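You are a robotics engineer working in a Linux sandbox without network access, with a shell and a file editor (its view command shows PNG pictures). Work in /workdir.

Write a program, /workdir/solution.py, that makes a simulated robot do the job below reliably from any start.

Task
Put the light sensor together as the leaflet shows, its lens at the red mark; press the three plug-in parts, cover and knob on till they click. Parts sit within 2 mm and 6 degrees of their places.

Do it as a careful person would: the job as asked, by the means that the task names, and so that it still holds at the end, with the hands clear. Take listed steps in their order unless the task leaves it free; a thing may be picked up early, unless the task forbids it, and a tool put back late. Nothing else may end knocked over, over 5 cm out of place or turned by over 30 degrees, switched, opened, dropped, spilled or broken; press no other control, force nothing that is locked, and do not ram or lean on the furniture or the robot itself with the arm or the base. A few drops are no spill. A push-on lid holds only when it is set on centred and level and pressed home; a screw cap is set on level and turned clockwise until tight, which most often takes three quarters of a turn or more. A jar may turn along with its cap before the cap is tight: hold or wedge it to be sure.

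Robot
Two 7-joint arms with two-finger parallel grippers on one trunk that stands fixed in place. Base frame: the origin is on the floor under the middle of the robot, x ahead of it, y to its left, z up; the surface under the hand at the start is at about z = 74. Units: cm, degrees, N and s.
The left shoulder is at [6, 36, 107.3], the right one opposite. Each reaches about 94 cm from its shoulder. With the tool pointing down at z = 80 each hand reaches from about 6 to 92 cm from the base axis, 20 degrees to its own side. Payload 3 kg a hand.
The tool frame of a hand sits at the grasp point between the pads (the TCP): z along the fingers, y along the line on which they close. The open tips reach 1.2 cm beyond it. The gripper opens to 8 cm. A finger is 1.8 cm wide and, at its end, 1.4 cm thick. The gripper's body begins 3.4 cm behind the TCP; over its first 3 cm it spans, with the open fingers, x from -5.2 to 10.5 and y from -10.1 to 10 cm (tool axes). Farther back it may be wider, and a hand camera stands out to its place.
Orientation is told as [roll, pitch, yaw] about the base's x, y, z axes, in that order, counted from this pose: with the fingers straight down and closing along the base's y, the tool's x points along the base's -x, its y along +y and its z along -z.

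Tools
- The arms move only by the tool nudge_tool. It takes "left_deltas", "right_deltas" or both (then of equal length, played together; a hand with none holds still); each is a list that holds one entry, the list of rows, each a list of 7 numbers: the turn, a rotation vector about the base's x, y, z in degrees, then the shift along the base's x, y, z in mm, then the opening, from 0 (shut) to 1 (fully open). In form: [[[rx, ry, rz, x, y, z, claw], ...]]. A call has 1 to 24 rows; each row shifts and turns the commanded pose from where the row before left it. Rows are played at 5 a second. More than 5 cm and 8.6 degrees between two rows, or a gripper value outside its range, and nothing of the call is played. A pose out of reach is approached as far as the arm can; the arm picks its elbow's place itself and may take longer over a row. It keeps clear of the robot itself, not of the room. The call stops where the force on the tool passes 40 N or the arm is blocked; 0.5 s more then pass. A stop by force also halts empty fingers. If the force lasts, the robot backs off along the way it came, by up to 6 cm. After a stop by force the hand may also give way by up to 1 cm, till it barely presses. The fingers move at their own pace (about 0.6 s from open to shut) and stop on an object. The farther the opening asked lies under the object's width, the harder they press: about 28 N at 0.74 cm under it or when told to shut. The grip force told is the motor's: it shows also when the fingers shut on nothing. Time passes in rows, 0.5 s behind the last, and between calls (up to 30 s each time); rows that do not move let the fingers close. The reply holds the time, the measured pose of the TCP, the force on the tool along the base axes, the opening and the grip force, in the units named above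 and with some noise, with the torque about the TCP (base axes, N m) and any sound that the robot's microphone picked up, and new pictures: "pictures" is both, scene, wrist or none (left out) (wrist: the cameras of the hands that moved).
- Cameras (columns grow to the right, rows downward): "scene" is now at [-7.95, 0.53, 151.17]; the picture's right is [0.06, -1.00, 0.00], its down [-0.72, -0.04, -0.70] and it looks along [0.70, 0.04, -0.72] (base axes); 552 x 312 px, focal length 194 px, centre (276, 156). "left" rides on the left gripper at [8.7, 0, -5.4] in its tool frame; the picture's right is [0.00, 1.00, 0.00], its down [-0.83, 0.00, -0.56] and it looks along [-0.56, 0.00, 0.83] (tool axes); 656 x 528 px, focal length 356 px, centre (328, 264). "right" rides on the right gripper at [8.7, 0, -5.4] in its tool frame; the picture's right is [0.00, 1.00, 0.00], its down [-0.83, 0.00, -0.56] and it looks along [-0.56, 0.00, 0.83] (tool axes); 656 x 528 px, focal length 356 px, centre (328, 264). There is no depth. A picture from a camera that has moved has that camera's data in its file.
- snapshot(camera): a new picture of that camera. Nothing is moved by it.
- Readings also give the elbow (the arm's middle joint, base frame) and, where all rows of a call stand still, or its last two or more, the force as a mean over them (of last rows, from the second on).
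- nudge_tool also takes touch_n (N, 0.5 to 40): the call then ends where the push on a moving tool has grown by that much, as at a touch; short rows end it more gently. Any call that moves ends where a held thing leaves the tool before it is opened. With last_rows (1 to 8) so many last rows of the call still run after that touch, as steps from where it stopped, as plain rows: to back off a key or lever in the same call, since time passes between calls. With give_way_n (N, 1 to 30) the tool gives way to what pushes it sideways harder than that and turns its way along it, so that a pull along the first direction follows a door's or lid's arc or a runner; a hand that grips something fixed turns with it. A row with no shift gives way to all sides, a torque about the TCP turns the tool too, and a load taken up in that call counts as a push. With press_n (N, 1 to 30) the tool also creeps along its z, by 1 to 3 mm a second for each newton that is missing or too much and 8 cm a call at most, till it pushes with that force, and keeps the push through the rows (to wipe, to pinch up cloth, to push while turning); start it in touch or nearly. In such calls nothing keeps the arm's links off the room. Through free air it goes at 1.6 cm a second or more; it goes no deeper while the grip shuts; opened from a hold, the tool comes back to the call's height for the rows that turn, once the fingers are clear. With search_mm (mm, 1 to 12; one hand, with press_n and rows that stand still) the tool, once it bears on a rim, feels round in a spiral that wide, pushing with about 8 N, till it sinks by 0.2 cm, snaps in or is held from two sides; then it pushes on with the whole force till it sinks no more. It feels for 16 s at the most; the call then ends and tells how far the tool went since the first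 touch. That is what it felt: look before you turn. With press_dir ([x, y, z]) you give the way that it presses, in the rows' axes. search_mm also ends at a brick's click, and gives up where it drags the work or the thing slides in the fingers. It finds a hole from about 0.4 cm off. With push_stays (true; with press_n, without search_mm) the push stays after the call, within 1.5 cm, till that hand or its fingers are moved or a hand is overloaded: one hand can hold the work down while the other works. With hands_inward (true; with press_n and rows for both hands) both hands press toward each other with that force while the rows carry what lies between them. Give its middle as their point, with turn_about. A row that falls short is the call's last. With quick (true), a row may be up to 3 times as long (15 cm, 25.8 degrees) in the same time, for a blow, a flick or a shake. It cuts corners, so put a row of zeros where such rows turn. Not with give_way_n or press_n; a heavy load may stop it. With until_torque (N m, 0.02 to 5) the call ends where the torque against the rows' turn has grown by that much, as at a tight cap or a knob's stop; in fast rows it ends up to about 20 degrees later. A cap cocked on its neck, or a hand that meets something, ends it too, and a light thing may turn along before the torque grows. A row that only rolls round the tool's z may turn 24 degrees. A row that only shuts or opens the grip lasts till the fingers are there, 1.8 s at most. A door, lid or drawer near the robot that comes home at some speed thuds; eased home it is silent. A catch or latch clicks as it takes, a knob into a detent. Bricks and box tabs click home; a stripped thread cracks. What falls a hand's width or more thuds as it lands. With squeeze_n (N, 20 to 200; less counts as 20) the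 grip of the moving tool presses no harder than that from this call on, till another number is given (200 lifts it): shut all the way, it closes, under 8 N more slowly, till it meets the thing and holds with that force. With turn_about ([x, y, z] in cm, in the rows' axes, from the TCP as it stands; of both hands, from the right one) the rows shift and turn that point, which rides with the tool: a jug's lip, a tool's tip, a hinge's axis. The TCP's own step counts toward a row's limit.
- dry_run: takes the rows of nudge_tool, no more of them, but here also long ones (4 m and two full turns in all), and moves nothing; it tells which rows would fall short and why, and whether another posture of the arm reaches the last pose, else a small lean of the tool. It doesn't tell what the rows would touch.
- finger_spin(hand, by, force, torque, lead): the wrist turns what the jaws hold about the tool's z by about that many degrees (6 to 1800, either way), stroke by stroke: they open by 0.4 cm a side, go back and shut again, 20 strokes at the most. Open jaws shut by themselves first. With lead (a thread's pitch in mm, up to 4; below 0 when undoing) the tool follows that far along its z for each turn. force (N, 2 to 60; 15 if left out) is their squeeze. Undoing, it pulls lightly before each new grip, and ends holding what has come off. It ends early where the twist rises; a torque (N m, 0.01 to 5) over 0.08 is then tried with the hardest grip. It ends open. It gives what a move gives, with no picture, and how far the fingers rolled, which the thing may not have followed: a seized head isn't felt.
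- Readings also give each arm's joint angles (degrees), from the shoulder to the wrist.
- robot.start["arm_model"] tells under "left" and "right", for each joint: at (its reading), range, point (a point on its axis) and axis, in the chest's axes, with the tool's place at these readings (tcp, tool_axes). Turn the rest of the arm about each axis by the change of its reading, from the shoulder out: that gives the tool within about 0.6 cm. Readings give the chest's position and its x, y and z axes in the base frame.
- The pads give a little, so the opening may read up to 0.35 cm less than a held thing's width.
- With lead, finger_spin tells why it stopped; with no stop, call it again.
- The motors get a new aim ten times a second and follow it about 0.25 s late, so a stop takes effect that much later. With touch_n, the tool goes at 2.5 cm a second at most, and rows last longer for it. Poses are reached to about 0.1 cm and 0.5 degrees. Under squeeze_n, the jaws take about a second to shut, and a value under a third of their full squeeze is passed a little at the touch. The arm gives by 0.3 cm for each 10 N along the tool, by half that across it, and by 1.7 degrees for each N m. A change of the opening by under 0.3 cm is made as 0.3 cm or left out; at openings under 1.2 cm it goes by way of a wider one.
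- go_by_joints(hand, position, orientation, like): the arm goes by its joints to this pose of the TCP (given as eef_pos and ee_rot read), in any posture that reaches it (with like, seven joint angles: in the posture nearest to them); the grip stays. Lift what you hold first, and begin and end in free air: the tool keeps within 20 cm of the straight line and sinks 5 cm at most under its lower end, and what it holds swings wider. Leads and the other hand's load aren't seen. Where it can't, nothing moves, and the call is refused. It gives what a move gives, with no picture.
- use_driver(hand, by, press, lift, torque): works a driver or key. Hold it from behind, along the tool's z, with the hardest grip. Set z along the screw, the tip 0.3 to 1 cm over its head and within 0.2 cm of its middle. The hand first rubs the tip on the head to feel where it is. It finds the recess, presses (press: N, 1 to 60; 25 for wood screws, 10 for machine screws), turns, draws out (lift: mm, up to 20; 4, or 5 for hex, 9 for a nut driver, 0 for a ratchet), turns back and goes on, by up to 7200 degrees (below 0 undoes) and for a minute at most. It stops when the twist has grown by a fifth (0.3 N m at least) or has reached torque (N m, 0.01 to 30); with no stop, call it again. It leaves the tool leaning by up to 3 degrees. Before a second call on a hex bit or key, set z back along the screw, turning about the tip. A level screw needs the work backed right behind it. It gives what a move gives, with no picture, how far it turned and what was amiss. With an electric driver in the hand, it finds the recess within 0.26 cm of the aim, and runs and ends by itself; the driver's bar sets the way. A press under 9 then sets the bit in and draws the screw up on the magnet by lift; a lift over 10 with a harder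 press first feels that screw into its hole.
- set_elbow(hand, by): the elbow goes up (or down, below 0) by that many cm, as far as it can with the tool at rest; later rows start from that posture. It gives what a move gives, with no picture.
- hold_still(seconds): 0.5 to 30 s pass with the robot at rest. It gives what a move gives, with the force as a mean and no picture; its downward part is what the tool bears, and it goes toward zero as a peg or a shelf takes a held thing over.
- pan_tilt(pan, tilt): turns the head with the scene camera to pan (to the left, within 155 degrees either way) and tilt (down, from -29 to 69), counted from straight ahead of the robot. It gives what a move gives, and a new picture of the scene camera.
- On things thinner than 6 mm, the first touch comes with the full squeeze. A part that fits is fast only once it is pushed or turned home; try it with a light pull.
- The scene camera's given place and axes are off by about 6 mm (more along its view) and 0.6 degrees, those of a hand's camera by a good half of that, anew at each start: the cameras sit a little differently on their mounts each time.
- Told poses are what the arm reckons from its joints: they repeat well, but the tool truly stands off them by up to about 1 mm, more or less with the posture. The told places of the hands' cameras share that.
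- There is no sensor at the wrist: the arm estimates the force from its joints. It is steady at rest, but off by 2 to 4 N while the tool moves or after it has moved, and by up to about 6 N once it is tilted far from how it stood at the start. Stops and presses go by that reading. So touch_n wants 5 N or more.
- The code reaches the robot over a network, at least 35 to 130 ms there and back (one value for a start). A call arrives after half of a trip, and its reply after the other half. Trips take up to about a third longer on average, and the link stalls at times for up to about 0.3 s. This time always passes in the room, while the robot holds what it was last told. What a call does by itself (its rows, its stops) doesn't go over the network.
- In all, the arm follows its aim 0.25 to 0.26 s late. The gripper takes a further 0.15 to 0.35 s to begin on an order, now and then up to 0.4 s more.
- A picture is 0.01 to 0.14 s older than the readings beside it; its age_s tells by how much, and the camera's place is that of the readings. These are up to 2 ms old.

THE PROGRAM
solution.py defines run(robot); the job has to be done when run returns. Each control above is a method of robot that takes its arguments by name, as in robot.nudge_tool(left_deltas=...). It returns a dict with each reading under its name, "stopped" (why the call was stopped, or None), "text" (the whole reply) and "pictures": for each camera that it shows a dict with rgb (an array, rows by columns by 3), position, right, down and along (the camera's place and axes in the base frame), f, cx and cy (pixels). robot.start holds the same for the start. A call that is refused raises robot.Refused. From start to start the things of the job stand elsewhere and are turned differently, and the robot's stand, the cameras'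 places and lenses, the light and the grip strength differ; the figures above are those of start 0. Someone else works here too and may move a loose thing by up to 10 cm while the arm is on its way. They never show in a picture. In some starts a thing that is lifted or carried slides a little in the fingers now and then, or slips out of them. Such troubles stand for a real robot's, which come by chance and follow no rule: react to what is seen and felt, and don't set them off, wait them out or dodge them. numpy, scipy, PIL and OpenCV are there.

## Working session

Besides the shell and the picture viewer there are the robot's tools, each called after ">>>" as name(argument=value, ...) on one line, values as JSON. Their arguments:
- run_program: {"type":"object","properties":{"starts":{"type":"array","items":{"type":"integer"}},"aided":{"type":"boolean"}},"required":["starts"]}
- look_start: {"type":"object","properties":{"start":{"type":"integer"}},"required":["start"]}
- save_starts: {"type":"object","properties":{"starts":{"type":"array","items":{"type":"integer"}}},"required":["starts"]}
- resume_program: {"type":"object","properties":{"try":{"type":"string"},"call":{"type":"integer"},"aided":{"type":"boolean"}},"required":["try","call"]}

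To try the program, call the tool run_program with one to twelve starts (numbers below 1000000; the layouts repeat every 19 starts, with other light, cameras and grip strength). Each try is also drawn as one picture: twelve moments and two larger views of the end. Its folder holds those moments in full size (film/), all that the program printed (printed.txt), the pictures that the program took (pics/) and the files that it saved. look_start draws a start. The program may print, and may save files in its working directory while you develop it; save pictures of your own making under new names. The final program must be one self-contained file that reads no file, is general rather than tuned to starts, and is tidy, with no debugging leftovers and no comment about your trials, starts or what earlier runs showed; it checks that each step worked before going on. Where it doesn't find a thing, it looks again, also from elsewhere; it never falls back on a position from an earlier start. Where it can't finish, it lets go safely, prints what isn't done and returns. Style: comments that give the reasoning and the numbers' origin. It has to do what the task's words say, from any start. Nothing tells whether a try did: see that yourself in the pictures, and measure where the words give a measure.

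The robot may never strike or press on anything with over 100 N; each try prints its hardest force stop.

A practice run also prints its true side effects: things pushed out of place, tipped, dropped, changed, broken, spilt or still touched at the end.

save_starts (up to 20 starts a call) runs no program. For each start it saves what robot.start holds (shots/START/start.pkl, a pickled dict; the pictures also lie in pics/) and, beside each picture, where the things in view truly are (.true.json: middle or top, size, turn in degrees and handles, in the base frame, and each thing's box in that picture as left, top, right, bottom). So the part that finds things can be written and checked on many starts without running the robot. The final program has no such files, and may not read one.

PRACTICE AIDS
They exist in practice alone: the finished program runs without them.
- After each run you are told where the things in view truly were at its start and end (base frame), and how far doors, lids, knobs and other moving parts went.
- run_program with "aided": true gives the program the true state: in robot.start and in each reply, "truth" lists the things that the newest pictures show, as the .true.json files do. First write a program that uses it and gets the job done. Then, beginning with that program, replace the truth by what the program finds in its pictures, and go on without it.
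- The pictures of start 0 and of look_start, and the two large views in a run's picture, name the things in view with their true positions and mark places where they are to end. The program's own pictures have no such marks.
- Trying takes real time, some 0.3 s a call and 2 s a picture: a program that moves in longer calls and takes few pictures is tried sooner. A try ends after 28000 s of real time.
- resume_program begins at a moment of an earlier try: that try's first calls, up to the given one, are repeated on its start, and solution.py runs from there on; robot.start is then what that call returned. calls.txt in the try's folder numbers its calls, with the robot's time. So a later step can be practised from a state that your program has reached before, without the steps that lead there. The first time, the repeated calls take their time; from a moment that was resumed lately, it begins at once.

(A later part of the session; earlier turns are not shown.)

```bash
cd /workdir && cat src/42_relief.py && cat src/20_shapes.py && cat dev/tail.py && cat dev/p.py
```

```text
# --------------------------------------------------------------------------
# Room for the hands. They always come from above, so a map of heights will do.
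# --------------------------------------------------------------------------

class Relief:
    """How high the bodies stand over a square of the table, `half` cm each way from `middle`."""

    def __init__(self, bodies, table, middle, half, cell):
        self.corner, self.cell, self.count = np.array(middle[:2]) - half, cell, int(2 * half / cell)
        self.heights, self.maps = np.full((self.count, self.count), table, np.float32), {}
        for shape, place in bodies:
            for solid in shape.solids:
                for face, normal in zip(solid.faces, solid.planes[:, :3] @ place[:3, :3].T):
                    if normal[2] > 0.01:
                        self._draw_face(apply(place, face), normal)

    def _draw_face(self, rim, normal):
        cells = (rim[:, :2] - self.corner) / self.cell
        (i0, j0), (i1, j1) = np.clip([cells.min(0), cells.max(0) + 2], 0, self.count).astype(int)
        if i1 > i0 and j1 > j0:
            mask = np.zeros((i1 - i0, j1 - j0), np.uint8)
            cv2.fillConvexPoly(mask, np.rint((cells - (i0, j0))[:, ::-1] * 16).astype(np.int32), 1, shift=4)
            i, j = np.ogrid[i0:i1, j0:j1]
            along = normal[0] * (i - cells[0, 0]) + normal[1] * (j - cells[0, 1])
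            heights = np.minimum(rim[0, 2] - along * self.cell / normal[2], rim[:, 2].max())
            self.heights[i0:i1, j0:j1] = np.maximum(self.heights[i0:i1, j0:j1], heights * mask)

    def under(self, points, margin=0.0):
        """The greatest height within `margin` of each point."""
        if margin not in self.maps:
            size = 2 * int(round(margin / self.cell)) + 1
            self.maps[margin] = cv2.dilate(self.heights, cv2.getStructuringElement(cv2.MORPH_ELLIPSE, (size, size)))
        i, j = (np.clip(((points[..., k] - np.float32(self.corner[k])) / self.cell + 0.5).astype(np.int32),
                        0, self.count - 1) for k in (0, 1))
        return self.maps[margin].take(i * self.count + j)

    def lift(self, points, margin):
        """How far each set of points has to rise to be clear (below 0: how far it may sink)."""
        return (self.under(points, margin) - points[..., 2]).max(-1)


def skin(shape, spacing):
    """Points all over a shape, its corners first."""
    return np.vstack([shape.corners, shape.edge_points, shape.surface(spacing)[0]]).astype(np.float32)


def carried(poses, points):
    """The same points, or a set of its own, for each of many poses."""
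    poses = poses.astype(np.float32)
    return points @ poses[:, :3, :3].transpose(0, 2, 1) + poses[:, None, :3, 3]


# The room that a finger passes through on its way in along the tool's z, with y counted from the pad's face.
PAD_THICKNESS = 1.45
SWEEP = Shape([box(PAD_HALF, (0, PAD_THICKNESS), (PAD_BACK, TIP), "dark"),
               Solid([(s * half, y, z)
                      for z, half, outer in ((PAD_BACK, 0.93, 1.55), (-1.7, 1.0, 2.25), (-3.4, 1.05, 2.6))
                      for s in SIGNS for y in (0, outer)], "grey")], 0.25)
SWEEP_SKIN, PALM_SKIN = skin(SWEEP, 0.45), skin(Shape(PALM.solids, 1.5), 2.2)


def finger_points(widths, gaps, points=SWEEP_SKIN):
    """For each width, points of the room that both fingers need to open from it by the gap on each side."""
    points = np.tile(points, (len(widths), 1, 1))
    points[..., 1] += np.c_[widths] / 2 + np.reshape(gaps, (-1, 1)) * np.minimum(points[..., 1] / PAD_THICKNESS, 1)
    return np.hstack([points, points * np.float32([1, -1, 1])])


def finger_distance(points, widths, gaps):
    """How far the nearest of each set of points (in the tool's axes) lies from that room."""
    folded = points.copy()
    folded[..., 1] = np.abs(points[..., 1]) - np.c_[widths] / 2
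    folded[..., 1] -= np.clip(folded[..., 1] - PAD_THICKNESS / 2, 0, np.reshape(gaps, (-1, 1)))
    folded = folded.reshape(-1, 3).T
    distances = [(planes[:, :3] @ folded + planes[:, 3:]).max(0)
                 for planes in np.split(SWEEP.planes, SWEEP.first_plane[1:])]
    return np.minimum(*distances).reshape(points.shape[:2]).min(1)


# --------------------------------------------------------------------------
# The kit. Sizes are in cm, measured by fitting these solids to close-up
# pictures from several sides. Every thing has the axes that it has in the
# finished sensor: x across, y along it toward the red mark, z up from its
# underside. So each seat is a plain shift from the base.
# --------------------------------------------------------------------------

TABLE_HEIGHT = 74.0  # as the task gives it; pictures then put it right
TRAY_HALF, TRAY_THICKNESS, LEAFLET_HALF = (11.0, 25.0), 0.8, 21.0
PINS = ((-1.625, 3.7), (1.625, -2.2))
SOCKETS = {"relay": (2.48, 0.54, 0.79), "fuse": (-1.55, 0.79, 0.19), "plug": (-3.3, 0.84, 0.39)}  # y, half sizes
SIGNS = (-1, 1)
SLAB = stack([(11.01, 25.03, -TRAY_THICKNESS), (11.01, 25.03, -0.11), (10.75, 24.77, 0)], "tray")


def tray_solids():
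    """The kit board with the nest of the base and the holders that the parts came in."""
    solids = [SLAB] + frame(0, 0, 2.68, 5.575, 0.775, (0, 0.75), "grey")
    for y, (_, half_x, half_y) in zip((-10.5, -15.8, -21.1), SOCKETS.values()):
        solids += frame(4.5, y, half_x + 0.03, half_y + 0.03, 0.275, (0, 0.46), "grey")
    for x, side in itertools.product((-4.0, 4.5), SIGNS):
        solids += [box((x + side * inner, x + side * 2.29), y, (0, 1.395), "grey")
                   for inner, y in ((1.42, (19.84, 20.28)), (2.01, (20.28, 20.72)), (1.42, (20.72, 21.16)))]
    return solids + [box((2.73, 6.28), (y - 0.27, y + 0.27), (0, 0.75), "grey") for y in (9.78, 15.24)]


def base_solids():
    """Floor, red mark, low walls, ledges for the board, slotted posts and two pins."""
    solids = [box(2.6, 5.5, (0, 0.25), "grey"), box(1.1, (3.0, 4.4), (0.25, 0.265), "red")]
    for s in SIGNS:
        solids += [box((s * 2.31, s * 2.6), 5.5, (0.25, 1.35), "grey"),
                   box((s * 1.86, s * 2.31), 4.0, (0.25, 0.79), "grey")]
        solids += [box((s * inner, s * 2.245), (t * y0, t * y1), (0.25, 3.77), "grey") for t in SIGNS
                   for inner, y0, y1 in ((1.615, 4.515, 4.81), (2.0, 4.81, 5.2), (1.615, 5.2, 5.5))]
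    return solids + [rod(Z, (x, y, 0), [(0.2, 0.25), (0.2, 1.2), (0.12, 1.45)], "grey", 12) for x, y in PINS]


def board_solids():
    """The circuit board: trimmer with its shaft, three sockets, two holes for the pins."""
    solids = [box(2.2, 4.3, (0, 0.16), "board"), box(0.7, 0.7, (0.16, 2.36), "blue", 0.06),
              rod(Z, (0, 0, 0), [(0.3, 2.36), (0.3, 4.05), (0.2, 4.2)], "metal", 16)]
    for y, half_x, half_y in SOCKETS.values():
        solids += frame(0, y, half_x, half_y, 0.18, (0.16, 0.76), "dark")
    return solids + [rod(Z, (x, y, 0), [(0.25, 0.1), (0.25, 0.175)], "hole", 12) for x, y in PINS]


def plug_in_solids(name, half_x, half_y, top, stuff, foot_stuff):
    """A rounded body on a chamfered foot, 0.04 smaller all round than its socket."""
    x, y = SOCKETS[name][1] - 0.04, SOCKETS[name][2] - 0.04
    return [box(half_x, half_y, (0.6, top), stuff, 0.07),
            stack([(x - 0.07, y - 0.07, 0), (x, y, 0.15), (x, y, 0.6)], foot_stuff)]


def panel_plate(stuff):
    return stack([(1.865, 0.075, 0), (1.942, 0.15, 0.085), (1.942, 0.15, 3.458)], stuff)


def cover_solids():
    """Lid with the hole for the shaft, and two walls, each with a label."""
    return ([box(2.6, 5.5, (2.42, 2.67), "blue"), rod(Z, (0, 0, 0), [(0.4, 2.6), (0.4, 2.685)], "hole")]
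            + [box((s * 2.6, s * 2.615), 1.82, (0.53, 1.96), "white") for s in SIGNS]
            + [box((s * 2.31, s * 2.6), 5.5, (0, 2.42), "blue") for s in SIGNS])


PANELS = ("lens panel", "socket panel")
BOSS = (0, 0, 1.805)  # where the lens and the connector stand on their plates: a little above the middle
UPSIDE_DOWN = pose(3.458 * Z, turn(Y, 180))  # a panel turned over within its own outline
SHAPES = {
    "tray": Shape(tray_solids(), 0.25),
    "base": Shape(base_solids(), 0.2),
    "board": Shape(board_solids()),
    "relay": Shape(plug_in_solids("relay", 0.74, 0.995, 2.3, "orange", "dark"), 0.1),
    "fuse": Shape(plug_in_solids("fuse", 0.95, 0.25, 1.9, "yellow", "metal"), 0.1),
    "plug": Shape(plug_in_solids("plug", 1.01, 0.55, 2.1, "green", "dark")
                  + [rod(Z, (x, 0, 0), [(0.17, 2.05), (0.17, 2.11)], "metal", 8)
                     for x in (-0.75, -0.25, 0.25, 0.75)], 0.1),
    "lens panel": Shape([panel_plate("red"), rod(Y, BOSS, [(1.12, 0.15), (1.12, 0.69), (1.06, 0.745)], "dark", 24),
                         rod(Y, BOSS, [(0.96, 0.745), (0.7, 0.84), (0.35, 0.9)], "red")], 0.12),
    "socket panel": Shape([panel_plate("slate"), rod(-Y, BOSS, [(0.917, 0.15), (0.917, 0.45)], "metal", 6, 30),
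                           rod(-Y, BOSS, [(0.607, 0.45), (0.607, 1.45)], "metal", 16),
                           rod(-Y, BOSS, [(0.452, 1.35), (0.452, 1.46)], "hole", 12)], 0.12),
    "cover": Shape(cover_solids(), 0.25),
    "knob": Shape([rod(Z, (0, 0, 0), [(0.81, 0), (0.81, 1.2), (0.74, 1.3)], "dark"),
                   rod(Z, (0, 0, 0), [(0.56, 1.3), (0.56, 1.315)], "white")], 0.1),
}
# The leaflet's card leans back from its foot. Only that foot is measured, so the card is taken wider than it is.
LEAFLET = Shape([Solid([(x, s * (LEAFLET_HALF + 4), z) for s in SIGNS
                        for x, z in ((-0.3, 0), (13.7, 26.5), (19.3, 26.5), (19.3, 0))], "print")], 5)
LEAFLET_FOOT = Shape([Solid([(x, s * 17, z) for s in SIGNS
                             for x, z in ((0, 0), (0.02, 0.05), (0.1, 0))], "print")], 0.5)
# Heaps of cloth lie on the table well to the sides of the kit board; the hands stay above this guess at them.
BYSTANDERS = Shape([Solid([(x, s * y, z) for x in (-40, 40) for y, z in ((35, -1), (40, 9), (70, 9), (70, -1))],
                          "print") for s in SIGNS], 20)
# The table stands in a corner: the walls are this far ahead of the kit board's middle and to its right.
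# The right one is taken 5 cm nearer than it is, since the arm picks its elbow's place itself.
WALL_AHEAD, WALL_RIGHT = 40, 69
# A loose part may have been moved unseen, so what travels also stays above the height that those have.
STRAYS = Shape([box(25, 35, (0, 2.2), "print")], 20)
# The leaflet's order, and where each part goes in the base's axes.
SEATS = {"board": (0, 0, 0.79), **{name: (0, y, 0.96) for name, (y, _, _) in SOCKETS.items()},
         "lens panel": (0, 5.005, 0.25), "socket panel": (0, -5.005, 0.25), "cover": (0, 0, 1.39), "knob": (0, 0, 4.2)}
# How far above its seat a part first meets what guides it in.
ENTRY = {"board": 0.7, **dict.fromkeys(SOCKETS, 0.6), **dict.fromkeys(PANELS, 3.52), "cover": 2.4, "knob": 0.8}
# The turns that leave a part looking and fitting the same.
TWIN_STEPS = {"relay": 180, "fuse": 180, "plug": 180, "cover": 180, "knob": 15}
TWINS = {name: [turn(Z, yaw) for yaw in range(0, 360, TWIN_STEPS.get(name, 360))] for name in SHAPES}


# ---- development logging
import pickle, time, traceback
np.set_printoptions(precision=2, suppress=True, linewidth=200)
LOG = open('log.txt', 'w'); DBG = dict(rig=None, n=0, pics=0, kit=None, t0=time.process_time()); SHOTS = []
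def say(*a):
    print(f"{DBG['n']:3d}", *a, file=LOG, flush=True)
def tw(T): return np.r_[T[:3, 3], Rotation.from_matrix(T[:3, :3]).as_rotvec(degrees=True)]
def wrap(cls, name, before=None, after=None):
    f = getattr(cls, name)
    def g(self, *a, **k):
        if before: before(self, *a, **k)
        r = f(self, *a, **k)
        if after: after(self, r, *a, **k)
        return r
    setattr(cls, name, g)
def _call(self, r, control, **k):
    DBG['n'] += 1; DBG['rig'] = self; n = self.now; DBG['F'] = max(DBG.get('F', 0), n['left_force'][2], n['right_force'][2])
    snd = [l for l in n['text'].split('\n') if 'heard' in l or 'short' in l]
    if snd or (r and 'as much as was asked' not in r): say('  CALL', control, (r or '')[:150], str(snd)[:200])
wrap(Rig, 'call', after=_call)
wrap(Rig, 'probe', before=lambda s, h, sh, f, step=0: DBG.update(p0=s.tool(h)), after=lambda s, r, h, sh, f, step=0: say(f'  probe {h} {np.linalg.norm(sh):.2f} F{f} left {r:.2f} drift', np.cross((s.tool(h) - DBG['p0'])[:3, 3], unit(sh)), 'stop' if s.now['stopped'] else '', s.now[h + '_force']))
wrap(Rig, 'push', before=lambda s, h, w: DBG.update(p0=s.tool(h)), after=lambda s, r, h, w: say(f'  push {h} way {w:.2f} {r} moved', (s.tool(h) - DBG['p0'])[:3, 3], 'maxF', DBG.pop('F', 0), s.now[h + '_force']))
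def _reach(s, r, h, p):
    DBG['n'] += 1
    if not r: say('  NOREACH', h, tw(p[-1]), s.joints(h))
wrap(Rig, 'in_reach', after=_reach)
wrap(Rig, 'grip', after=lambda s, r, h, o: say(f'  grip {h} {o:.2f} -> {s.opening(h)} {s.now[h + "_grip_force"]}N') if o == 0 else None)
def _see(self, v, reading, hand):
    DBG['pics'] += 1; v.number = DBG['n']
    SHOTS.append(dict(n=DBG['n'], hand=hand, jpg=cv2.imencode('.jpg', reading['pictures'][hand]['rgb'][..., ::-1], [1, 95])[1], pic={k: x for k, x in reading['pictures'][hand].items() if k != 'rgb'},
                      reading={k: x for k, x in reading.items() if k not in ('pictures', 'text')}, mount=v.mount, slack=v.slack, white=v.white, places=dict(self.places), seated=list(self.seated),
                      held=self.held and (self.held.name, self.held.hand, self.held.grasp.copy()), tray=self.tray, base=self.base, leaflet=self.leaflet))
wrap(Kit, 'see', after=_see)
def _settle(self, r, *a, **k): DBG['fit'] = r
wrap(Search, 'settle', after=_settle)
def _alikes(self, r, *a): DBG['alikes'] = ' '.join(f'{f.colour:.2f}/{f.outline:.2f}/{f.merit() / (abs(r[0].merit()) + 1e-6):.2f}' for f in r[:2])
wrap(Search, 'look_alikes', after=_alikes)
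def fs(): f = DBG['fit']; return f'fit {f.gain:.1f}/{f.colour:.2f}/{f.outline:.2f}'
TN = {'cover':'sensor cover','board':'circuit board','plug':'terminal plug','fuse':'blade fuse','knob':'trimmer knob'}
def true(name):
    for t in DBG['rig'].now.get('truth') or []:
        if t['name'] == TN.get(name, name): return t
def where(kit, name):
    if name not in kit.places: return None
    t = true(name); m = kit.middle(name)
    return f"{m} t{tilts(kit.places[name] @ pose(axes=DOWN)):.0f}" + (f" (err {m - t['centre']} t{t.get('tilt', 0):.0f})" if t and 'centre' in t else '')
wrap(Kit, 'find', after=lambda s, r, name, views: say('find', name, where(s, name), DBG.pop('alikes', '')))
wrap(Kit, 'refit', after=lambda s, r, name, views: say('refit', name, r, where(s, name), DBG.pop('alikes', ''), np.array(s.miss(name)) if s.miss(name)[0] < 1 else ''))
def _hold(self, r, name, grasp, view):
    say('  hold', name, tw(inverse(squared(grasp)) @ r['tool']), f"c{grip_cost(name, np.array([r]))[0][0]:.2f}", view.openings[view.source], *([f"err {apply(view.tool @ inverse(r['tool']), SHAPES[name].middle) - t['centre']}"] if (t := true(name)) and 'centre' in t else []))
    if SHOTS: SHOTS[-1]['held'] = (name, view.source, r.copy())
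wrap(Kit, 'measure_hold', after=_hold)
wrap(Kit, 'calibrate', after=lambda s, r, v: (say('cal', tw(s.tray), tw(inverse(s.tray) @ s.base), tw(s.leaflet)), DBG.update(kit=s)))
def gd(name, g): return f"{'xyz'[np.abs(g['clamp'][:3, 1]).argmax()]}{g['width']:.1f} c{grip_cost(name, np.array([g]))[0][0]:.2f} g{g['gap']:.2f} s{g['short']:.2f}"
wrap(Planner, 'route', after=lambda s, r, name, *a, **k: say('route', name, r and (f"{r.cost:.2f} {r.hand} {gd(name, r.grasp)} > {gd(name, r.final)} t{tilts(r.final['tool']):.0f}" + ('' if r.meeting is None else ' H'))))
for _m in ('pick', 'hand_over', 'insert', 'put_down', 'press_home', 'survey', 'install', 'hunt', 'lay_out'):
    wrap(Assembler, _m, before=lambda s, *a, _m=_m, **k: say(_m.upper(), *[x for x in a if isinstance(x, str)]))
wrap(Rig, 'repose', after=lambda s, r, h, t, j: say('  repose', h, j, s.joints(h) - j) if np.abs(s.joints(h) - j).max() > 25 else None)
wrap(Search, 'by_edges', after=lambda s, r, *a: DBG.update(fit=r, alikes=f'edges {r.colour:.2f}/{r.outline:.2f}'))
wrap(Search, 'right_way_up', after=lambda s, r, p: DBG.update(alikes=DBG.get('alikes', '') + ' FLIP' * int(angle_between(r, p) > 90)))
wrap(Kit, 'has_gone', after=lambda s, r, name, v: say('gone', name, fs()) if r else None)
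wrap(Assembler, 'slide_onto', before=lambda s, h, n, p, g: say('  onto', h, n, fs(), gd(n, g), 'vague' * int(g['vague'])))
wrap(Rig, 'grip', after=lambda s, r, h, o: say(f'  OPENED {h} {s.asked[h]:.2f} got {s.opening(h)} diff {s.opening(h) - s.asked[h]:.2f}') if o > 0 else None)
wrap(Assembler, 'insert', before=lambda s, f: say(f"  FINAL {s.kit.held.name} short {f['short']:.2f} gap {f['gap']:.2f} tipz {apply(s.kit.held.grasp['tool'], TIP * Z)[2]:.2f}"))
def _base(s, v, reading, hand):
    for n in ('sensor base', 'sensor kit board'):
        if (t := true(n)) and 'centre' in t:
            c = np.array(t['centre']); d = c - DBG.setdefault(n, c)
            if np.abs(d).max() > 0.25 or t.get('tilt', 0) > 1: say('  BASEMOVED', n, d, t.get('tilt'))
wrap(Kit, 'see', after=_base)
_print = print
def print(*a, **k):
    if 'file' in k: return _print(*a, **k)
    if 'in its place' in a[0]: return
    say('!!', *a); DBG['troubles'] = DBG.get('troubles', 0) + 1
    if 'Not done' in a[0]: _print(*a)
    if DBG['troubles'] > CUT or DBG['n'] > 2000: raise KeyboardInterrupt
CUT = 16
_run = run
def run(robot):
    try:
        globals().get('_resume', _run)(robot)
    except KeyboardInterrupt:
        _print('CUT OFF')
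    except Exception:
        say(traceback.format_exc()); raise
    finally:
        _print(DBG['n'], 'calls', DBG.get('troubles', 0), 'troubles', DBG['kit'] and len(DBG['kit'].seated), 'seated')
        say('END pics', DBG['pics'], 'cpu', round(time.process_time() - DBG['t0']))
        pickle.dump(SHOTS, open('shots.pkl', 'wb'))
# p.py RUN n n n : the program's own pictures side by side
import sys, glob, cv2, numpy as np
ims=[]
for n in sys.argv[2:]:
    f=glob.glob(f'/workdir/runs/{sys.argv[1]}/pics/{int(n):03d}_*.png')[0]; im=cv2.resize(cv2.imread(f),(525,422),interpolation=cv2.INTER_AREA)
    im=(255*(im/255)**.8).astype(np.uint8); cv2.putText(im,f.split('/')[-1][:-4],(5,20),0,.7,(0,0,255),2); ims.append(im)
while len(ims)%3 and len(ims)>3: ims.append(ims[0]*0)
cv2.imwrite('/workdir/dev/o.png',np.vstack([np.hstack(ims[i:i+3]) for i in range(0,len(ims),3)]))
```

```bash
cd /workdir && ls; ls tries | tail -30; cat tries/034_start144/printed.txt | head -30; sed -n 140,200p tries/034_start144/calls.txt | cut -c1-150
```

```text
dev
pics
runs
shots
solution.py
src
start0
tab.py
vls: cannot access 'tries': No such file or directory
cat: tries/034_start144/printed.txt: No such file or directory
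sed: can't read tries/034_start144/calls.txt: No such file or directory
```

```bash
cd /workdir && ls runs/034_start144; grep -v OPENED runs/034_start144/log.txt | sed -n 1,200p | cut -c1-170 | grep -n "" | sed -n 25,110p; sed -n 1,60p src/46_plan.py
```

```text
calls.txt
film
film.png
log.txt
pics
printed.txt
shots.pkl
solution.py
25: 91 refit board True [69.   -1.04 77.66] t0 (err [-0.1  -0.04 -0.04] t0) edges 0.63/0.53 [ 0.05 -0.    0.27]
26: 91 INSTALL relay
27:100 refit relay True [74.18  3.03 75.5 ] t90 (err [-0.02 -0.07 -0.  ] t90) 0.63/0.75/1.00 0.37/0.44/0.41 
28:100 route relay None
29:100 LAY_OUT relay
30:100 PICK relay left
31:106   onto left relay fit 14.0/0.66/0.75 z2.3 c0.26 g0.50 s0.18 
32:114   probe left 1.63 F6 left -0.01 drift [-0.02 -0.   -0.  ]  [0.0, -0.1, 0.0]
33:115   grip left 0.00 -> 2.2 42.9N
34:117   hold relay [-0.03 -0.    0.03 -0.11 -0.87  0.13] c0.25 2.2 err [-0.09 -0.03  0.  ]
35:117 PUT_DOWN
36:120   probe left 2.44 F6 left 1.31 drift [-0.01  0.03  0.  ] stop [0.7, 1.3, 0.9]
37:132 refit relay True [66.93 10.2  75.49] t90 (err [-0.07 -0.   -0.01] t90) 0.76/0.82/1.00 0.34/0.53/0.33 
38:132 route relay 1.73 left y2.0 c0.24 g0.50 s0.11 > x1.5 c0.19 g0.35 s0.00 t15 H
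39:132 PICK relay left
40:136   onto left relay fit 15.9/0.75/0.79 y2.0 c0.24 g0.50 s0.11 
41:144   probe left 1.47 F6 left 0.07 drift [-0.06  0.04  0.01]  [-0.8, 1.1, 1.8]
42:145   grip left 0.00 -> 1.89 42.9N
43:147   hold relay [-0.02  0.    0.    0.03  0.63  0.03] c0.28 1.89 err [-0.11 -0.05 -0.04]
44:147 route relay 1.67 left y2.0 c0.28 g0.50 s0.11 > x1.5 c0.27 g0.35 s0.00 t0 H
45:147 HAND_OVER
46:150   hold relay [-0.02  0.01  0.01  0.15 -0.26  0.06] c0.27 1.89 err [-0.17  0.   -0.05]
47:153   CALL nudge_tool stopped in row 1 (left hand): the held thing left the tool; the commanded pose is now the measured one []
48:158 !! relay: stopped in row 1 (left hand): the held thing left the tool; the commanded pose is now the measured one
49:168 refit relay False [53.13 -1.9  75.2 ] t56 (err [19.63  3.8   0.5 ] t90) -1.00/0.02/-1.00 -1.00/0.02/-1.01 
50:168 find relay None 
51:168 !! relay: the relay isn't where it was thought to be
52:168 HUNT relay
53:168 SURVEY
54:196 cal [68.96 -1.05 74.77 -0.08 -0.04  0.12] [ 0.04 -0.    0.01  0.02 -0.12  0.21] [83.51 -7.61 74.13  0.39  0.02  4.98]
55:196 find relay None -0.52/0.11/-1.00 -0.46/0.12/-1.09
56:196 find relay None -0.52/0.11/-1.00 -0.46/0.12/-1.09
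57:205 find relay None -0.60/0.29/-1.00 -0.62/0.27/-1.07
58:214 find relay None -0.54/0.37/-1.00 -0.70/0.46/-1.05
59:226 find relay None 
60:236 find relay None 
61:247 find relay None 
62:261 find relay None -0.88/0.12/-1.00 -0.92/0.14/-1.11
63:275 find relay None 
64:275 !! relay: the relay isn't seen
65:275 SURVEY
66:307 cal [68.96 -1.05 74.76 -0.08 -0.02  0.14] [ 0.04 -0.01  0.01  0.03 -0.13  0.19] [83.51 -7.58 74.12  0.35  0.02  4.96]
67:307 find relay None -0.48/0.13/-1.00 -0.46/0.15/-1.02
68:307 find knob [74.73 -7.5  75.44] t0 (err [ 0.03 -0.1   0.04] t0) 0.42/0.87/1.00 -0.12/0.86/-0.27
69:307 find relay None -0.48/0.13/-1.00 -0.46/0.15/-1.02
70:307 HUNT relay
71:307 SURVEY
72:339 cal [68.95 -1.05 74.78 -0.08 -0.04  0.12] [ 0.04 -0.01  0.01  0.02 -0.12  0.19] [83.48 -7.59 74.15  0.4   0.02  4.98]
73:339 find relay None -0.92/0.19/-1.00 -0.88/0.26/-1.07
74:339 find relay None -0.92/0.19/-1.00 -0.88/0.26/-1.07
75:348 find relay None -0.89/0.29/-1.00 -0.96/0.39/-1.17
76:357 find relay None -1.00/0.42/-1.00 -0.80/0.29/-1.04
77:369 find relay None 
78:379 find relay None 
79:390 find relay None 
80:405 find relay None -0.92/0.12/-1.00 -0.94/0.13/-1.11
81:417 find relay None 0.00/0.00/0.00 0.00/0.00/0.00
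82:417 !! relay: the relay isn't seen
83:417 HUNT relay
84:417 SURVEY
85:449 cal [68.96 -1.04 74.77 -0.08 -0.02  0.13] [ 0.04 -0.01  0.    0.01 -0.12  0.2 ] [83.51 -7.54 74.12  0.35  0.02  4.95]
86:449 find relay None -0.51/0.16/-1.00 -0.48/0.13/-1.19
87:449 find relay None -0.51/0.16/-1.00 -0.48/0.13/-1.19
88:458 find relay None -0.74/0.23/-1.00 -0.74/0.32/-1.01
89:467 find relay None -1.08/0.33/-1.00 -0.89/0.46/-1.12
90:479 find relay None 
91:489 find relay None 
92:500 find relay None 
93:515 find relay None -0.85/0.21/-1.00 -0.95/0.21/-1.14
94:527 find relay None 0.00/0.00/0.00 0.00/0.00/0.00
95:527 !! relay: the relay isn't seen
96:527 HUNT relay
97:527 SURVEY
98:559 cal [68.96 -1.04 74.77 -0.07 -0.03  0.11] [ 0.04 -0.01  0.01  0.03 -0.15  0.21] [83.51 -7.56 74.12  0.35  0.02  4.92]
99:559 find relay None -0.88/0.28/-1.00 -0.86/0.26/-1.00
100:559 find relay None -0.88/0.28/-1.00 -0.86/0.26/-1.00
101:568 find relay None -0.82/0.25/-1.00 -0.78/0.35/-1.35
102:577 find relay None -1.05/0.54/-1.00 -0.97/0.55/-1.21
103:589 find relay None 
104:599 find relay None 
105:610 find relay None 
106:624 find relay None -0.91/0.16/-1.00 -0.96/0.16/-1.10
107:636 find relay None 0.21/0.00/1.00 0.00/0.00/0.00
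108:636 !! relay: the relay isn't seen
109:636 SURVEY
110:668 cal [68.96 -1.04 74.78 -0.07 -0.02  0.11] [ 0.04 -0.01  0.01  0.02 -0.13  0.19] [83.52 -7.6  74.11  0.34  0.02  4.92]


# --------------------------------------------------------------------------
# Planning: which hand takes a part how, and whether the other hand has to
# take it over before it can go into its seat
# --------------------------------------------------------------------------

# Ever tighter ways for the fingers: the gap beside the part, the margin from other things, and what that costs.
SQUEEZES = ((0.5, 0.3, 0), (0.35, 0.15, 0.15), (0.22, 0.1, 0.4), (0.15, 0.05, 0.9))
MOST_TILT = 52        # degrees; beyond this the wrist comes down on the table
PALM_MARGIN = 0.75    # the palm's points lie about twice this far apart
APPROACH = 3.5        # cm that the fingers come in along themselves; the palm begins that far back
HANDOVER_GAP, HANDOVER_COST, FAILURE_COST = 0.35, 0.6, 0.7


def other_hand(hand):
    return HANDS[1 - HANDS.index(hand)]


def side_of(hand):
    return Y if hand == "left" else -Y


def tilts(tools):
    return np.degrees(np.arccos(np.clip(-tools[..., 2, 2], -1, 1)))


class Route(NamedTuple):
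    cost: float
    hand: str                   # takes the part from where it lies, or holds it already
    grasp: np.void
    final: np.void = None       # the grasp that seats it: the same hand's, or with a meeting the other's
    meeting: np.ndarray = None  # where the part is when it changes hands


class Room:
    """The free room among some bodies: coarse over the whole table, fine about one spot."""

    def __init__(self, kit, bodies, spot=None):
        self.kit = kit
        self.coarse = Relief(bodies, kit.table, kit.tray[:3, 3], 50, 0.25)
        self.fine = None if spot is None else Relief(bodies, kit.table, spot, 11, 0.05)

    def palm_lift(self, tools):
        return self.coarse.lift(carried(tools, PALM_SKIN), PALM_MARGIN) + 0.3

    def finger_lift(self, tools, widths, gap, margin):
        return self.fine.lift(carried(tools, finger_points(widths, gap)), margin)

    def hand_lift(self, tools, opening, load=None):
        """For moves through the air, where the coarse map will do; `load` are points that ride with the tool."""
        points = [PALM_SKIN, finger_points([opening], 0, SWEEP_SKIN[::3])[0]] + ([] if load is None else [load])
        return self.coarse.lift(carried(tools, np.vstack(points).astype(np.float32)), 2 * PALM_MARGIN)


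class Planner:
    def __init__(self, kit, arms):
        self.kit, self.arms = kit, arms
        self.failures = Counter()  # for the part in work: how often each (hand, way) went wrong
```

View /workdir/runs/034_start144/film.png

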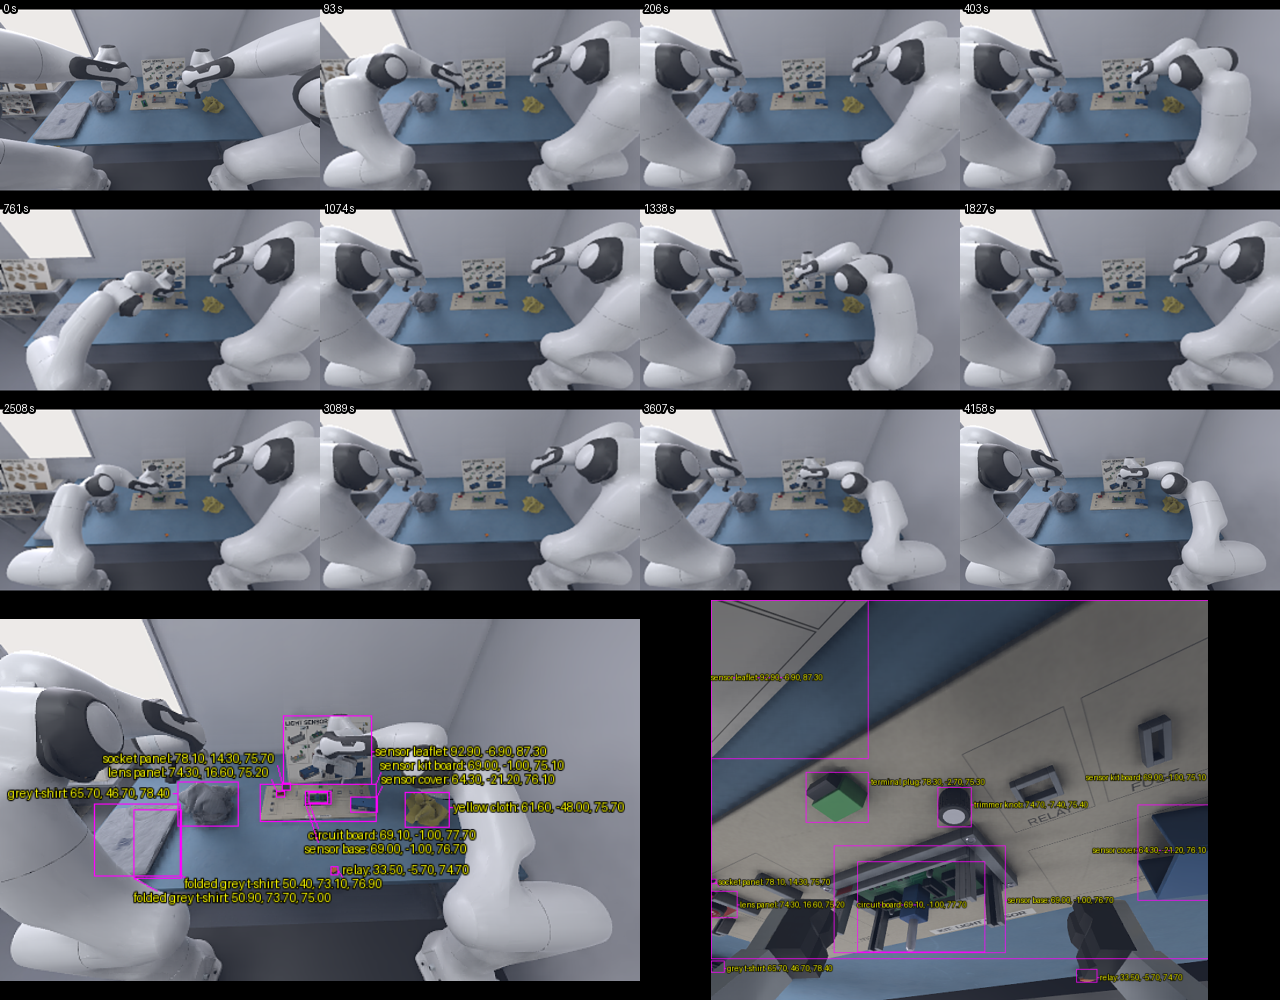

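```bash
cd /workdir && cat src/30_view.py | sed -n 1,140p; sed -n 60,232p src/46_plan.py
```

```text
# --------------------------------------------------------------------------
# Pictures, and fitting the edges of shapes to them
# --------------------------------------------------------------------------

class View:
    """A picture and its camera's pose (x right, y down, z along)."""

    def __init__(self, reading, source, mount=np.eye(4)):
        picture = reading["pictures"][source]
        self.source, self.focal = source, picture["f"]
        self.centre = np.array([picture["cx"], picture["cy"]]) - 0.5
        axes = np.column_stack([picture["right"], picture["down"], picture["along"]])
        self.told = pose(picture["position"], Rotation.from_matrix(axes).as_matrix())
        self.mount, self.slack = mount, np.zeros(6)
        self.image = cv2.GaussianBlur(picture["rgb"].astype(np.float32), (0, 0), 0.6)
        self.size = np.array(self.image.shape[1::-1])
        self.tools = {hand: told_tool(reading, hand) for hand in HANDS}
        self.openings = {hand: reading[hand + "_grip_width"] for hand in HANDS}

    @property
    def camera(self):
        """The told pose, put right for how the camera sits on its mount and for the arm's own error."""
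        return self.told @ self.mount @ from_twist(self.slack)

    @property
    def tool(self):
        """Where the hand that carries this camera truly was."""
        return self.camera @ inverse(CAMERA @ self.mount)

    def pixels(self, local):
        return local[..., :2] / np.maximum(local[..., 2:], 0.1) * self.focal + self.centre

    def project(self, points):
        return self.pixels(apply(inverse(self.camera), points))

    def inside(self, pixels, border=0):
        return ((pixels >= border) & (pixels <= self.size - 1 - border)).all(-1)

    def read(self, layer, pixels):
        pixels = np.clip(np.rint(pixels).astype(int), 0, self.size - 1)
        return layer[pixels[..., 1], pixels[..., 0]]

    def draw(self, bodies):
        """What the given (shape, pose) pairs would cover: 1 / depth, and the stuff's index in STUFFS."""
        nearness, stuff = np.zeros(self.size[::-1], np.float32), np.full(self.size[::-1], -1, np.int8)
        for shape, place in bodies:
            local = inverse(self.camera) @ place
            eye = inverse(local)[:3, 3]
            for solid in shape.solids:
                for face, plane in zip(solid.faces, solid.planes):
                    height = plane[:3] @ eye + plane[3]
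                    if height > 0.02:
                        slope = -(local[:3, :3] @ plane[:3]) / height
                        self._draw_face(apply(local, face), slope, nearness, stuff, STUFFS.index(solid.stuff))
        return nearness, stuff

    def _draw_face(self, rim, slope, nearness, stuff, index):
        ahead = rim[:, 2] - 1
        if ahead.min() < 0:  # cut off what lies less than 1 cm before the camera
            kept = []
            for a, b, da, db in zip(rim, np.roll(rim, -1, 0), ahead, np.roll(ahead, -1)):
                kept += [a] * int(da >= 0) + ([a + (b - a) * da / (da - db)] if da * db < 0 else [])
            if len(kept) < 3:
                return
            rim = np.array(kept)
        rim = self.pixels(rim)
        (u0, v0), (u1, v1) = np.maximum(rim.min(0), 0).astype(int), np.minimum(rim.max(0) + 2, self.size).astype(int)
        if u1 > u0 and v1 > v0:
            mask = np.zeros((v1 - v0, u1 - u0), np.uint8)
            cv2.fillConvexPoly(mask, np.rint((rim - (u0, v0)) * 16).astype(np.int32), 1, shift=4)
            near = (slope[0] * (np.arange(u0, u1) - self.centre[0]) / self.focal + slope[2]).astype(np.float32) \
                + (slope[1] * (np.arange(v0, v1) - self.centre[1]) / self.focal).astype(np.float32)[:, None]
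            mask = (mask > 0) & (near > nearness[v0:v1, u0:u1])
            nearness[v0:v1, u0:u1][mask], stuff[v0:v1, u0:u1][mask] = near[mask], index

    def scenery(self, bodies):
        """The depth beyond which the bodies and the hands hide things, and the stuff that is seen there."""
        hands = []
        for hand, tool in self.tools.items():
            own = hand == self.source
            hands += [(FINGER, (self.tool if own else tool) @ finger) for finger in finger_poses(self.openings[hand])]
            hands += [] if own else [(PALM, tool)]
        # Both are grown by a few pixels, the hands by more since their shapes are rougher.
        hands = cv2.dilate(self.draw(hands)[0], np.ones((7, 7), np.uint8))
        nearness, stuff = self.draw(bodies)
        stuff[hands > nearness] = STUFFS.index("print")
        return 1 / (np.maximum(hands, cv2.dilate(nearness, np.ones((3, 3), np.uint8))) + 1e-4), stuff

    def blinds(self, bodies):
        return self.scenery(bodies)[0]

    def balance(self, bodies, white):
        """Sorts the pixels by colour, against the kit board where enough of it shows, else against `white`."""
        board = self.scenery(bodies)[1] == STUFFS.index("tray")
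        self.white = np.median(self.image[board], 0) if board.mean() > 0.08 or white is None else white
        self.cells = colour_cells(self.image, self.white)

    def finger_edges(self):
        """The lines on this camera's own fingers, as `edges` gives them."""
        starts, runs = FINGER_LINES[:, 0], FINGER_LINES[:, 1] - FINGER_LINES[:, 0]
        points = np.vstack([starts + t * runs for t in np.linspace(0.12, 0.88, 6)]) + Y * self.openings[self.source] / 2
        ways, local = np.tile(unit(runs), (6, 1)), inverse(CAMERA @ self.mount)
        points, ways = (np.vstack([a, a * (1, -1, 1)]) for a in (points, ways))
        return apply(local, points), ways @ local[:3, :3].T, np.ones(len(points), bool)

    def edges(self, shape, place, blinds):
        """The shape's edges that show, in the camera's axes: points, their ways, and which are outlines."""
        local = inverse(self.camera) @ place
        eye = inverse(local)[:3, 3]
        ray, (one, two) = unit(eye - shape.edge_points), shape.edge_normals
        facing_one, facing_two = (one * ray).sum(1), (two * ray).sum(1)
        outline = (facing_one > 0) != (facing_two > 0)
        shown = np.flatnonzero(outline | ((facing_one > 0.12) & (facing_two > 0.12) & shape.edge_sharp))
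        points = apply(local, shape.edge_points[shown])
        pixels = self.pixels(points)
        shown = shown[(points[:, 2] > 2) & self.inside(pixels, 6) & (points[:, 2] < self.read(blinds, pixels) + 0.35)]
        shown = shown[~shape.hides(shape.edge_points[shown], eye)]
        # A rounded edge shows further in than the sharp corner would.
        corner, outward = one[shown] + two[shown], unit(np.cross(shape.edge_ways[shown], ray[shown]))
        outward *= np.sign((outward * corner).sum(1))[:, None]
        inset = shape.edge_rounding[shown] * (np.where(outline[shown, None], outward, unit(corner)) - corner)
        return apply(local, shape.edge_points[shown] + inset), shape.edge_ways[shown] @ local[:3, :3].T, outline[shown]

    def support(self, points, ways, blinds):
        """For each set of edge points: how many lie on an edge of the picture, less a share for those that show."""
        pixels = self.pixels(points)
        across = unit(self.pixels(points + 0.01 * ways) - pixels)[..., ::-1] * (1, -1)
        ahead, behind = (cv2.remap(self.image, (pixels + s * 1.2 * across).astype(np.float32), None, cv2.INTER_LINEAR)
                         for s in SIGNS)
        step = ((ahead - behind) ** 2).sum(-1) / (1 + (ahead + behind).mean(-1) / 60)  # in shade all steps are smaller
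        shown = self.inside(pixels, 6) & (points[..., 2] < self.read(blinds, pixels) + 0.35)
        return ((step / (step + 40) - 0.3) * shown).sum(-1)

    def pull(self, points, ways, outline, reach):
        """How the picture's edges pull on those of a shape, from about `reach` pixels away.

        Gives the normal equations (matrix, vector) for a twist of the shape in the camera's axes,
        and how many points of its outline lie on an edge, out of how many."""

    def clearance(self, hand, joints):
        """For each posture, the arm's distance from the leaflet, the table and the walls."""
        centres, radii = self.arms[hand].balls(joints)
        x, y, z = np.moveaxis(centres - self.kit.tray[:3, 3], -1, 0)
        leaflet = LEAFLET.distance(apply(inverse(self.kit.leaflet), centres.reshape(-1, 3))).reshape(x.shape)
        return (np.min([leaflet, z - 1, WALL_AHEAD - x, WALL_RIGHT + y], 0) - radii).min(1)

    def postures(self, hand, tools, now=None):
        """The best posture for each tool pose, and its cost."""
        joints, costs = self.arms[hand].postures(np.asarray(tools), now)
        clearance = self.clearance(hand, joints)
        costs = np.where(clearance > 0, costs + (1 - clearance / 6).clip(0) ** 2, np.inf).reshape(len(tools), -1)
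        return joints.reshape(len(tools), -1, 7)[np.arange(len(tools)), costs.argmin(1)], costs.min(1)

    def with_arm(self, hand, grasps, tools):
        """The grasps that this arm reaches, with its cost added; one solution serves for each way of the tool."""
        if len(grasps):
            _, first, which = np.unique(tools[:, :3, :3].reshape(-1, 9).round(2) + 0.0, axis=0,
                                        return_index=True, return_inverse=True)
            grasps = grasps.copy()
            joints, costs = self.postures(hand, tools[first])
            joints, reached = self.arms[hand].solve(shifted(backed(tools[first], APPROACH), 2 * Z), joints, 6, 0)
            reached &= self.clearance(hand, joints) > 0.7
            grasps["cost"] += np.where(reached, 0.3 * costs, np.inf)[which.ravel()]
            grasps["cost"] += [FAILURE_COST * self.failures[hand, way] for way in grasps["way"]]
        return grasps[np.isfinite(grasps["cost"])]

    def picks(self, name, place, grasps, bodies):
        """For each hand, the grasps by which it can take a part from its place, as deep as its neighbours allow."""
        room = Room(self.kit, bodies, apply(place, SHAPES[name].middle))
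        # On the part's own footing a closing finger just slides, but on anything higher it would catch,
        # so that counts as taller by the arm's error.
        footing = apply(place, SHAPES[name].corners)[:, 2].min()
        room.fine.heights += np.float32(0.1) * (room.fine.heights > footing + 0.15)
        grasps = grasps[tilts(place @ grasps["tool"]) < MOST_TILT]
        best = grasps.copy()
        best["cost"], todo = np.inf, np.arange(len(grasps))
        for gap, margin, penalty in SQUEEZES:
            todo = todo[best["cost"][todo] > grasps["cost"][todo] + penalty]
            tried = grasps[todo]
            for _ in range(2):  # backing off along a leaning tool brings other things under it
                tools = place @ tried["tool"]
                lift = room.finger_lift(tools, tried["width"], gap, margin)
                back = np.maximum(lift + 0.06, 0) / -tools[:, 2, 2]
                tried["tool"], tried["short"] = backed(tried["tool"], back), tried["short"] + back
            tried["gap"] = gap
            tried["cost"] = np.where(lift < 0.02, grip_cost(name, tried)[0] + penalty, np.inf)
            better = tried["cost"] < best["cost"][todo]
            best[todo[better]] = tried[better]
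        _, first = np.unique(best["tool"][:, :3].reshape(-1, 12).round(2) + 0.0, axis=0, return_index=True)
        best = either_way_round(cheapest(best[first], 40))
        tools = place @ best["tool"]
        best["cost"] += 0.4 * (tilts(tools) / 45) ** 2
        best = best[room.palm_lift(tools) < 0]
        return {hand: self.with_arm(hand, best, place @ best["tool"]) for hand in HANDS}

    def finals(self, name, grasps, room, leeway):
        """Of the grasps, those that leave room at the seat, for each way round that the part may go in."""
        twins = TWINS[name][::max(1, len(TWINS[name]) // 12)]
        seats = np.array([self.kit.seat(name) @ pose(axes=twin) for twin in twins])
        grasps = grasps[tilts(seats[0] @ grasps["tool"]) < MOST_TILT]
        # The push that seats it should pass through the pads, or the part turns between them.
        lever = np.linalg.norm(grip_cost(name, grasps)[1][:, :2], axis=1)
        grasps["cost"] += (0.3 if name in PANELS else 2) * lever ** 2
        grasps["cost"] += 0.6 * (tilts(seats[0] @ grasps["tool"]) / 45) ** 2
        # A panel may be let go well above its seat, since its slots guide it; the others only when all but in.
        early, rate = (1.6, 0.1) if name in PANELS else (0.25, 3)
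        # Opened round the board's trimmer, the fingers are wider than the base inside, so they keep above its walls.
        spare = 0.3 if name == "board" else 0
        found = []
        for twin, seat in enumerate(seats):
            tried, tools = grasps.copy(), seat @ grasps["tool"]
            extra, palm = np.full(len(grasps), np.inf), room.palm_lift(tools)
            for gap, margin, penalty in SQUEEZES[1:]:
                short = np.maximum(palm, room.finger_lift(tools, grasps["width"], gap, margin) + spare)
                cost = np.where(short <= early + leeway, penalty + rate * (short + 0.15).clip(0), np.inf)
                better = cost < extra
                extra[better], tried["gap"][better], tried["short"][better] = cost[better], gap, short[better].clip(0)
            tried["cost"], tried["twin"] = tried["cost"] + extra, twin * len(TWINS[name]) // len(seats)
            found.append(tried[np.isfinite(extra)])
        return np.concatenate(found)

    def seat_tools(self, name, finals):
        twins = np.array([pose(axes=twin) for twin in TWINS[name]])
        return self.kit.seat(name) @ twins[finals["twin"]] @ finals["tool"]

    def route(self, name, holds, bodies):
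        """The cheapest way to the seat from `holds`: for each hand, the grasps that it can have the part by.

        A pick never comes out just as planned. So a part in the hand gets some leeway and a wider
        choice of second grasps, or a route near the limits would be lost each time that it is begun."""
        leeway, choice = (0.25, 400) if self.kit.held else (0, 25)
        room, routes = Room(self.kit, bodies, self.kit.seat(name)[:3, 3]), []
        for hand, grasps in holds.items():
            finals = self.finals(name, cheapest(grasps, 12), room, leeway)
            finals = finals[np.argsort(finals["cost"])[:400]]
            finals = self.with_arm(hand, finals, self.seat_tools(name, finals))
            if len(finals):
                final = finals[finals["cost"].argmin()]
                grasp = grasps[(grasps["tool"] == final["tool"]).all((1, 2))][0]
                routes.append(Route(final["cost"], hand, grasp, final))
        if not routes or min(route.cost for route in routes) > HANDOVER_COST + 0.8:
            finals = all_grasps(name)
            # The second hand is free to choose, so it takes the part steeply and over its middle.
            finals = finals[tilts(self.kit.seat(name) @ finals["tool"]) < 35]
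            lever = np.linalg.norm(grip_cost(name, finals)[1][:, :2], axis=1)
            finals = finals[lever < 0.15 + np.abs(finals["clamp"][:, 1, 3])]
            finals = self.finals(name, either_way_round(finals), room, leeway)
            for hand, grasps in holds.items():
                takes = self.with_arm(other_hand(hand), finals, self.seat_tools(name, finals))
                takes = takes[np.argsort(takes["cost"])]
                takes = takes[np.sort(np.unique(takes["tool"].reshape(-1, 16), axis=0, return_index=True)[1])]
                bound = min([route.cost for route in routes] + [9])
                routes += self.handovers(hand, grasps, cheapest(takes, choice), room, bound)
        return min(routes, key=lambda route: route.cost, default=None)

    def handovers(self, hand, gives, takes, room, bound):
        """Routes cheaper than `bound` on which the other hand's fingers find room beside this hand's."""
        i, j = np.nonzero(gives["tool"][:, :3, 2] @ takes["tool"][:, :3, 2].T < 0.3)  # else the palms meet
        costs = gives["cost"][i] + takes["cost"][j] + HANDOVER_COST
        order, routes, meetings = np.argsort(costs), [], {}
        for chunk in np.array_split(order, len(order) // 3000 + 1):
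            chunk = chunk[costs[chunk] < bound - 0.2]
            for points in (SWEEP_SKIN[:8], SWEEP_SKIN):
                give, take = gives[i[chunk]], takes[j[chunk]]
                apart = fingers_apart(give, take, points)
                chunk, apart = chunk[apart > 0.09], apart[apart > 0.09]
            totals = costs[chunk] + 0.06 / (apart - 0.04)
            for total, k in sorted(zip(totals, chunk)):
                give, take = gives[i[k]], takes[j[k]]
                if total < bound - 0.1 and len(meetings) < 60:
                    if (give["way"], take["way"]) not in meetings:
                        meetings[give["way"], take["way"]] = self.meeting(hand, give, take, room)
                    cost, place = meetings[give["way"], take["way"]]
                    if total + cost < bound:
                        bound = total + cost
                        routes.append(Route(bound, hand, give, take, place))
        return routes

    def meeting(self, hand, give, take, room):
        """The cost and place of a change of hands: low over the table before the kit, each arm on its own side."""
        tools = np.array([give["tool"], take["tool"]])
        for one, two in ((0, 1), (1, 0)):
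            points = np.vstack([PALM_SKIN, finger_points([(give, take)[one]["width"]], HANDOVER_GAP)[0]])
            if PALM.distance(apply(inverse(tools[two]) @ tools[one], points)).min() < 0.6:
                return np.inf, None
        across = unit(tools[0, :3, 2] - tools[1, :3, 2])
        aligned = Rotation.align_vectors([-side_of(hand)], [across])[0].as_matrix()
        spot = self.kit.tray[:3, 3] - (TRAY_HALF[0] + 5, 0, TRAY_THICKNESS)
        places = np.array([pose(spot, turn(Z, yaw) @ turn(X, roll) @ turn(Y, pitch) @ aligned)
                           for yaw, roll in ((0, 0), (-30, 0), (30, 0), (0, -20), (0, 20))
                           for pitch in range(0, 360, 30)])
        lifts = np.maximum(*(room.hand_lift(places @ tool, 8) for tool in tools)) + 2
        places[:, 2, 3] += lifts
        places = places[np.argsort(lifts)[:24]]
        costs, balls = 0.02 * np.sort(lifts)[:24], []
        for arm, tool in zip((hand, other_hand(hand)), tools):
            joints, cost = self.postures(arm, places @ tool)
            costs += 0.3 * cost
            balls.append(self.arms[arm].balls(joints))
        (ours, radii), (theirs, _) = balls
        gaps = np.linalg.norm(ours[:, :, None] - theirs[:, None], axis=-1) - radii - radii[:, None]
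        costs[gaps.min((1, 2)) < 1] = np.inf
        return costs.min(), places[costs.argmin()]


def fingers_apart(gives, takes, points):
    """For each pair of grasps, the least distance between the two hands' fingers."""
    if not len(gives):
        return np.zeros(0)
    theirs = carried(np.linalg.inv(takes["tool"]) @ gives["tool"], finger_points(gives["width"], HANDOVER_GAP, points))
    return finger_distance(theirs, takes["width"], HANDOVER_GAP)
```

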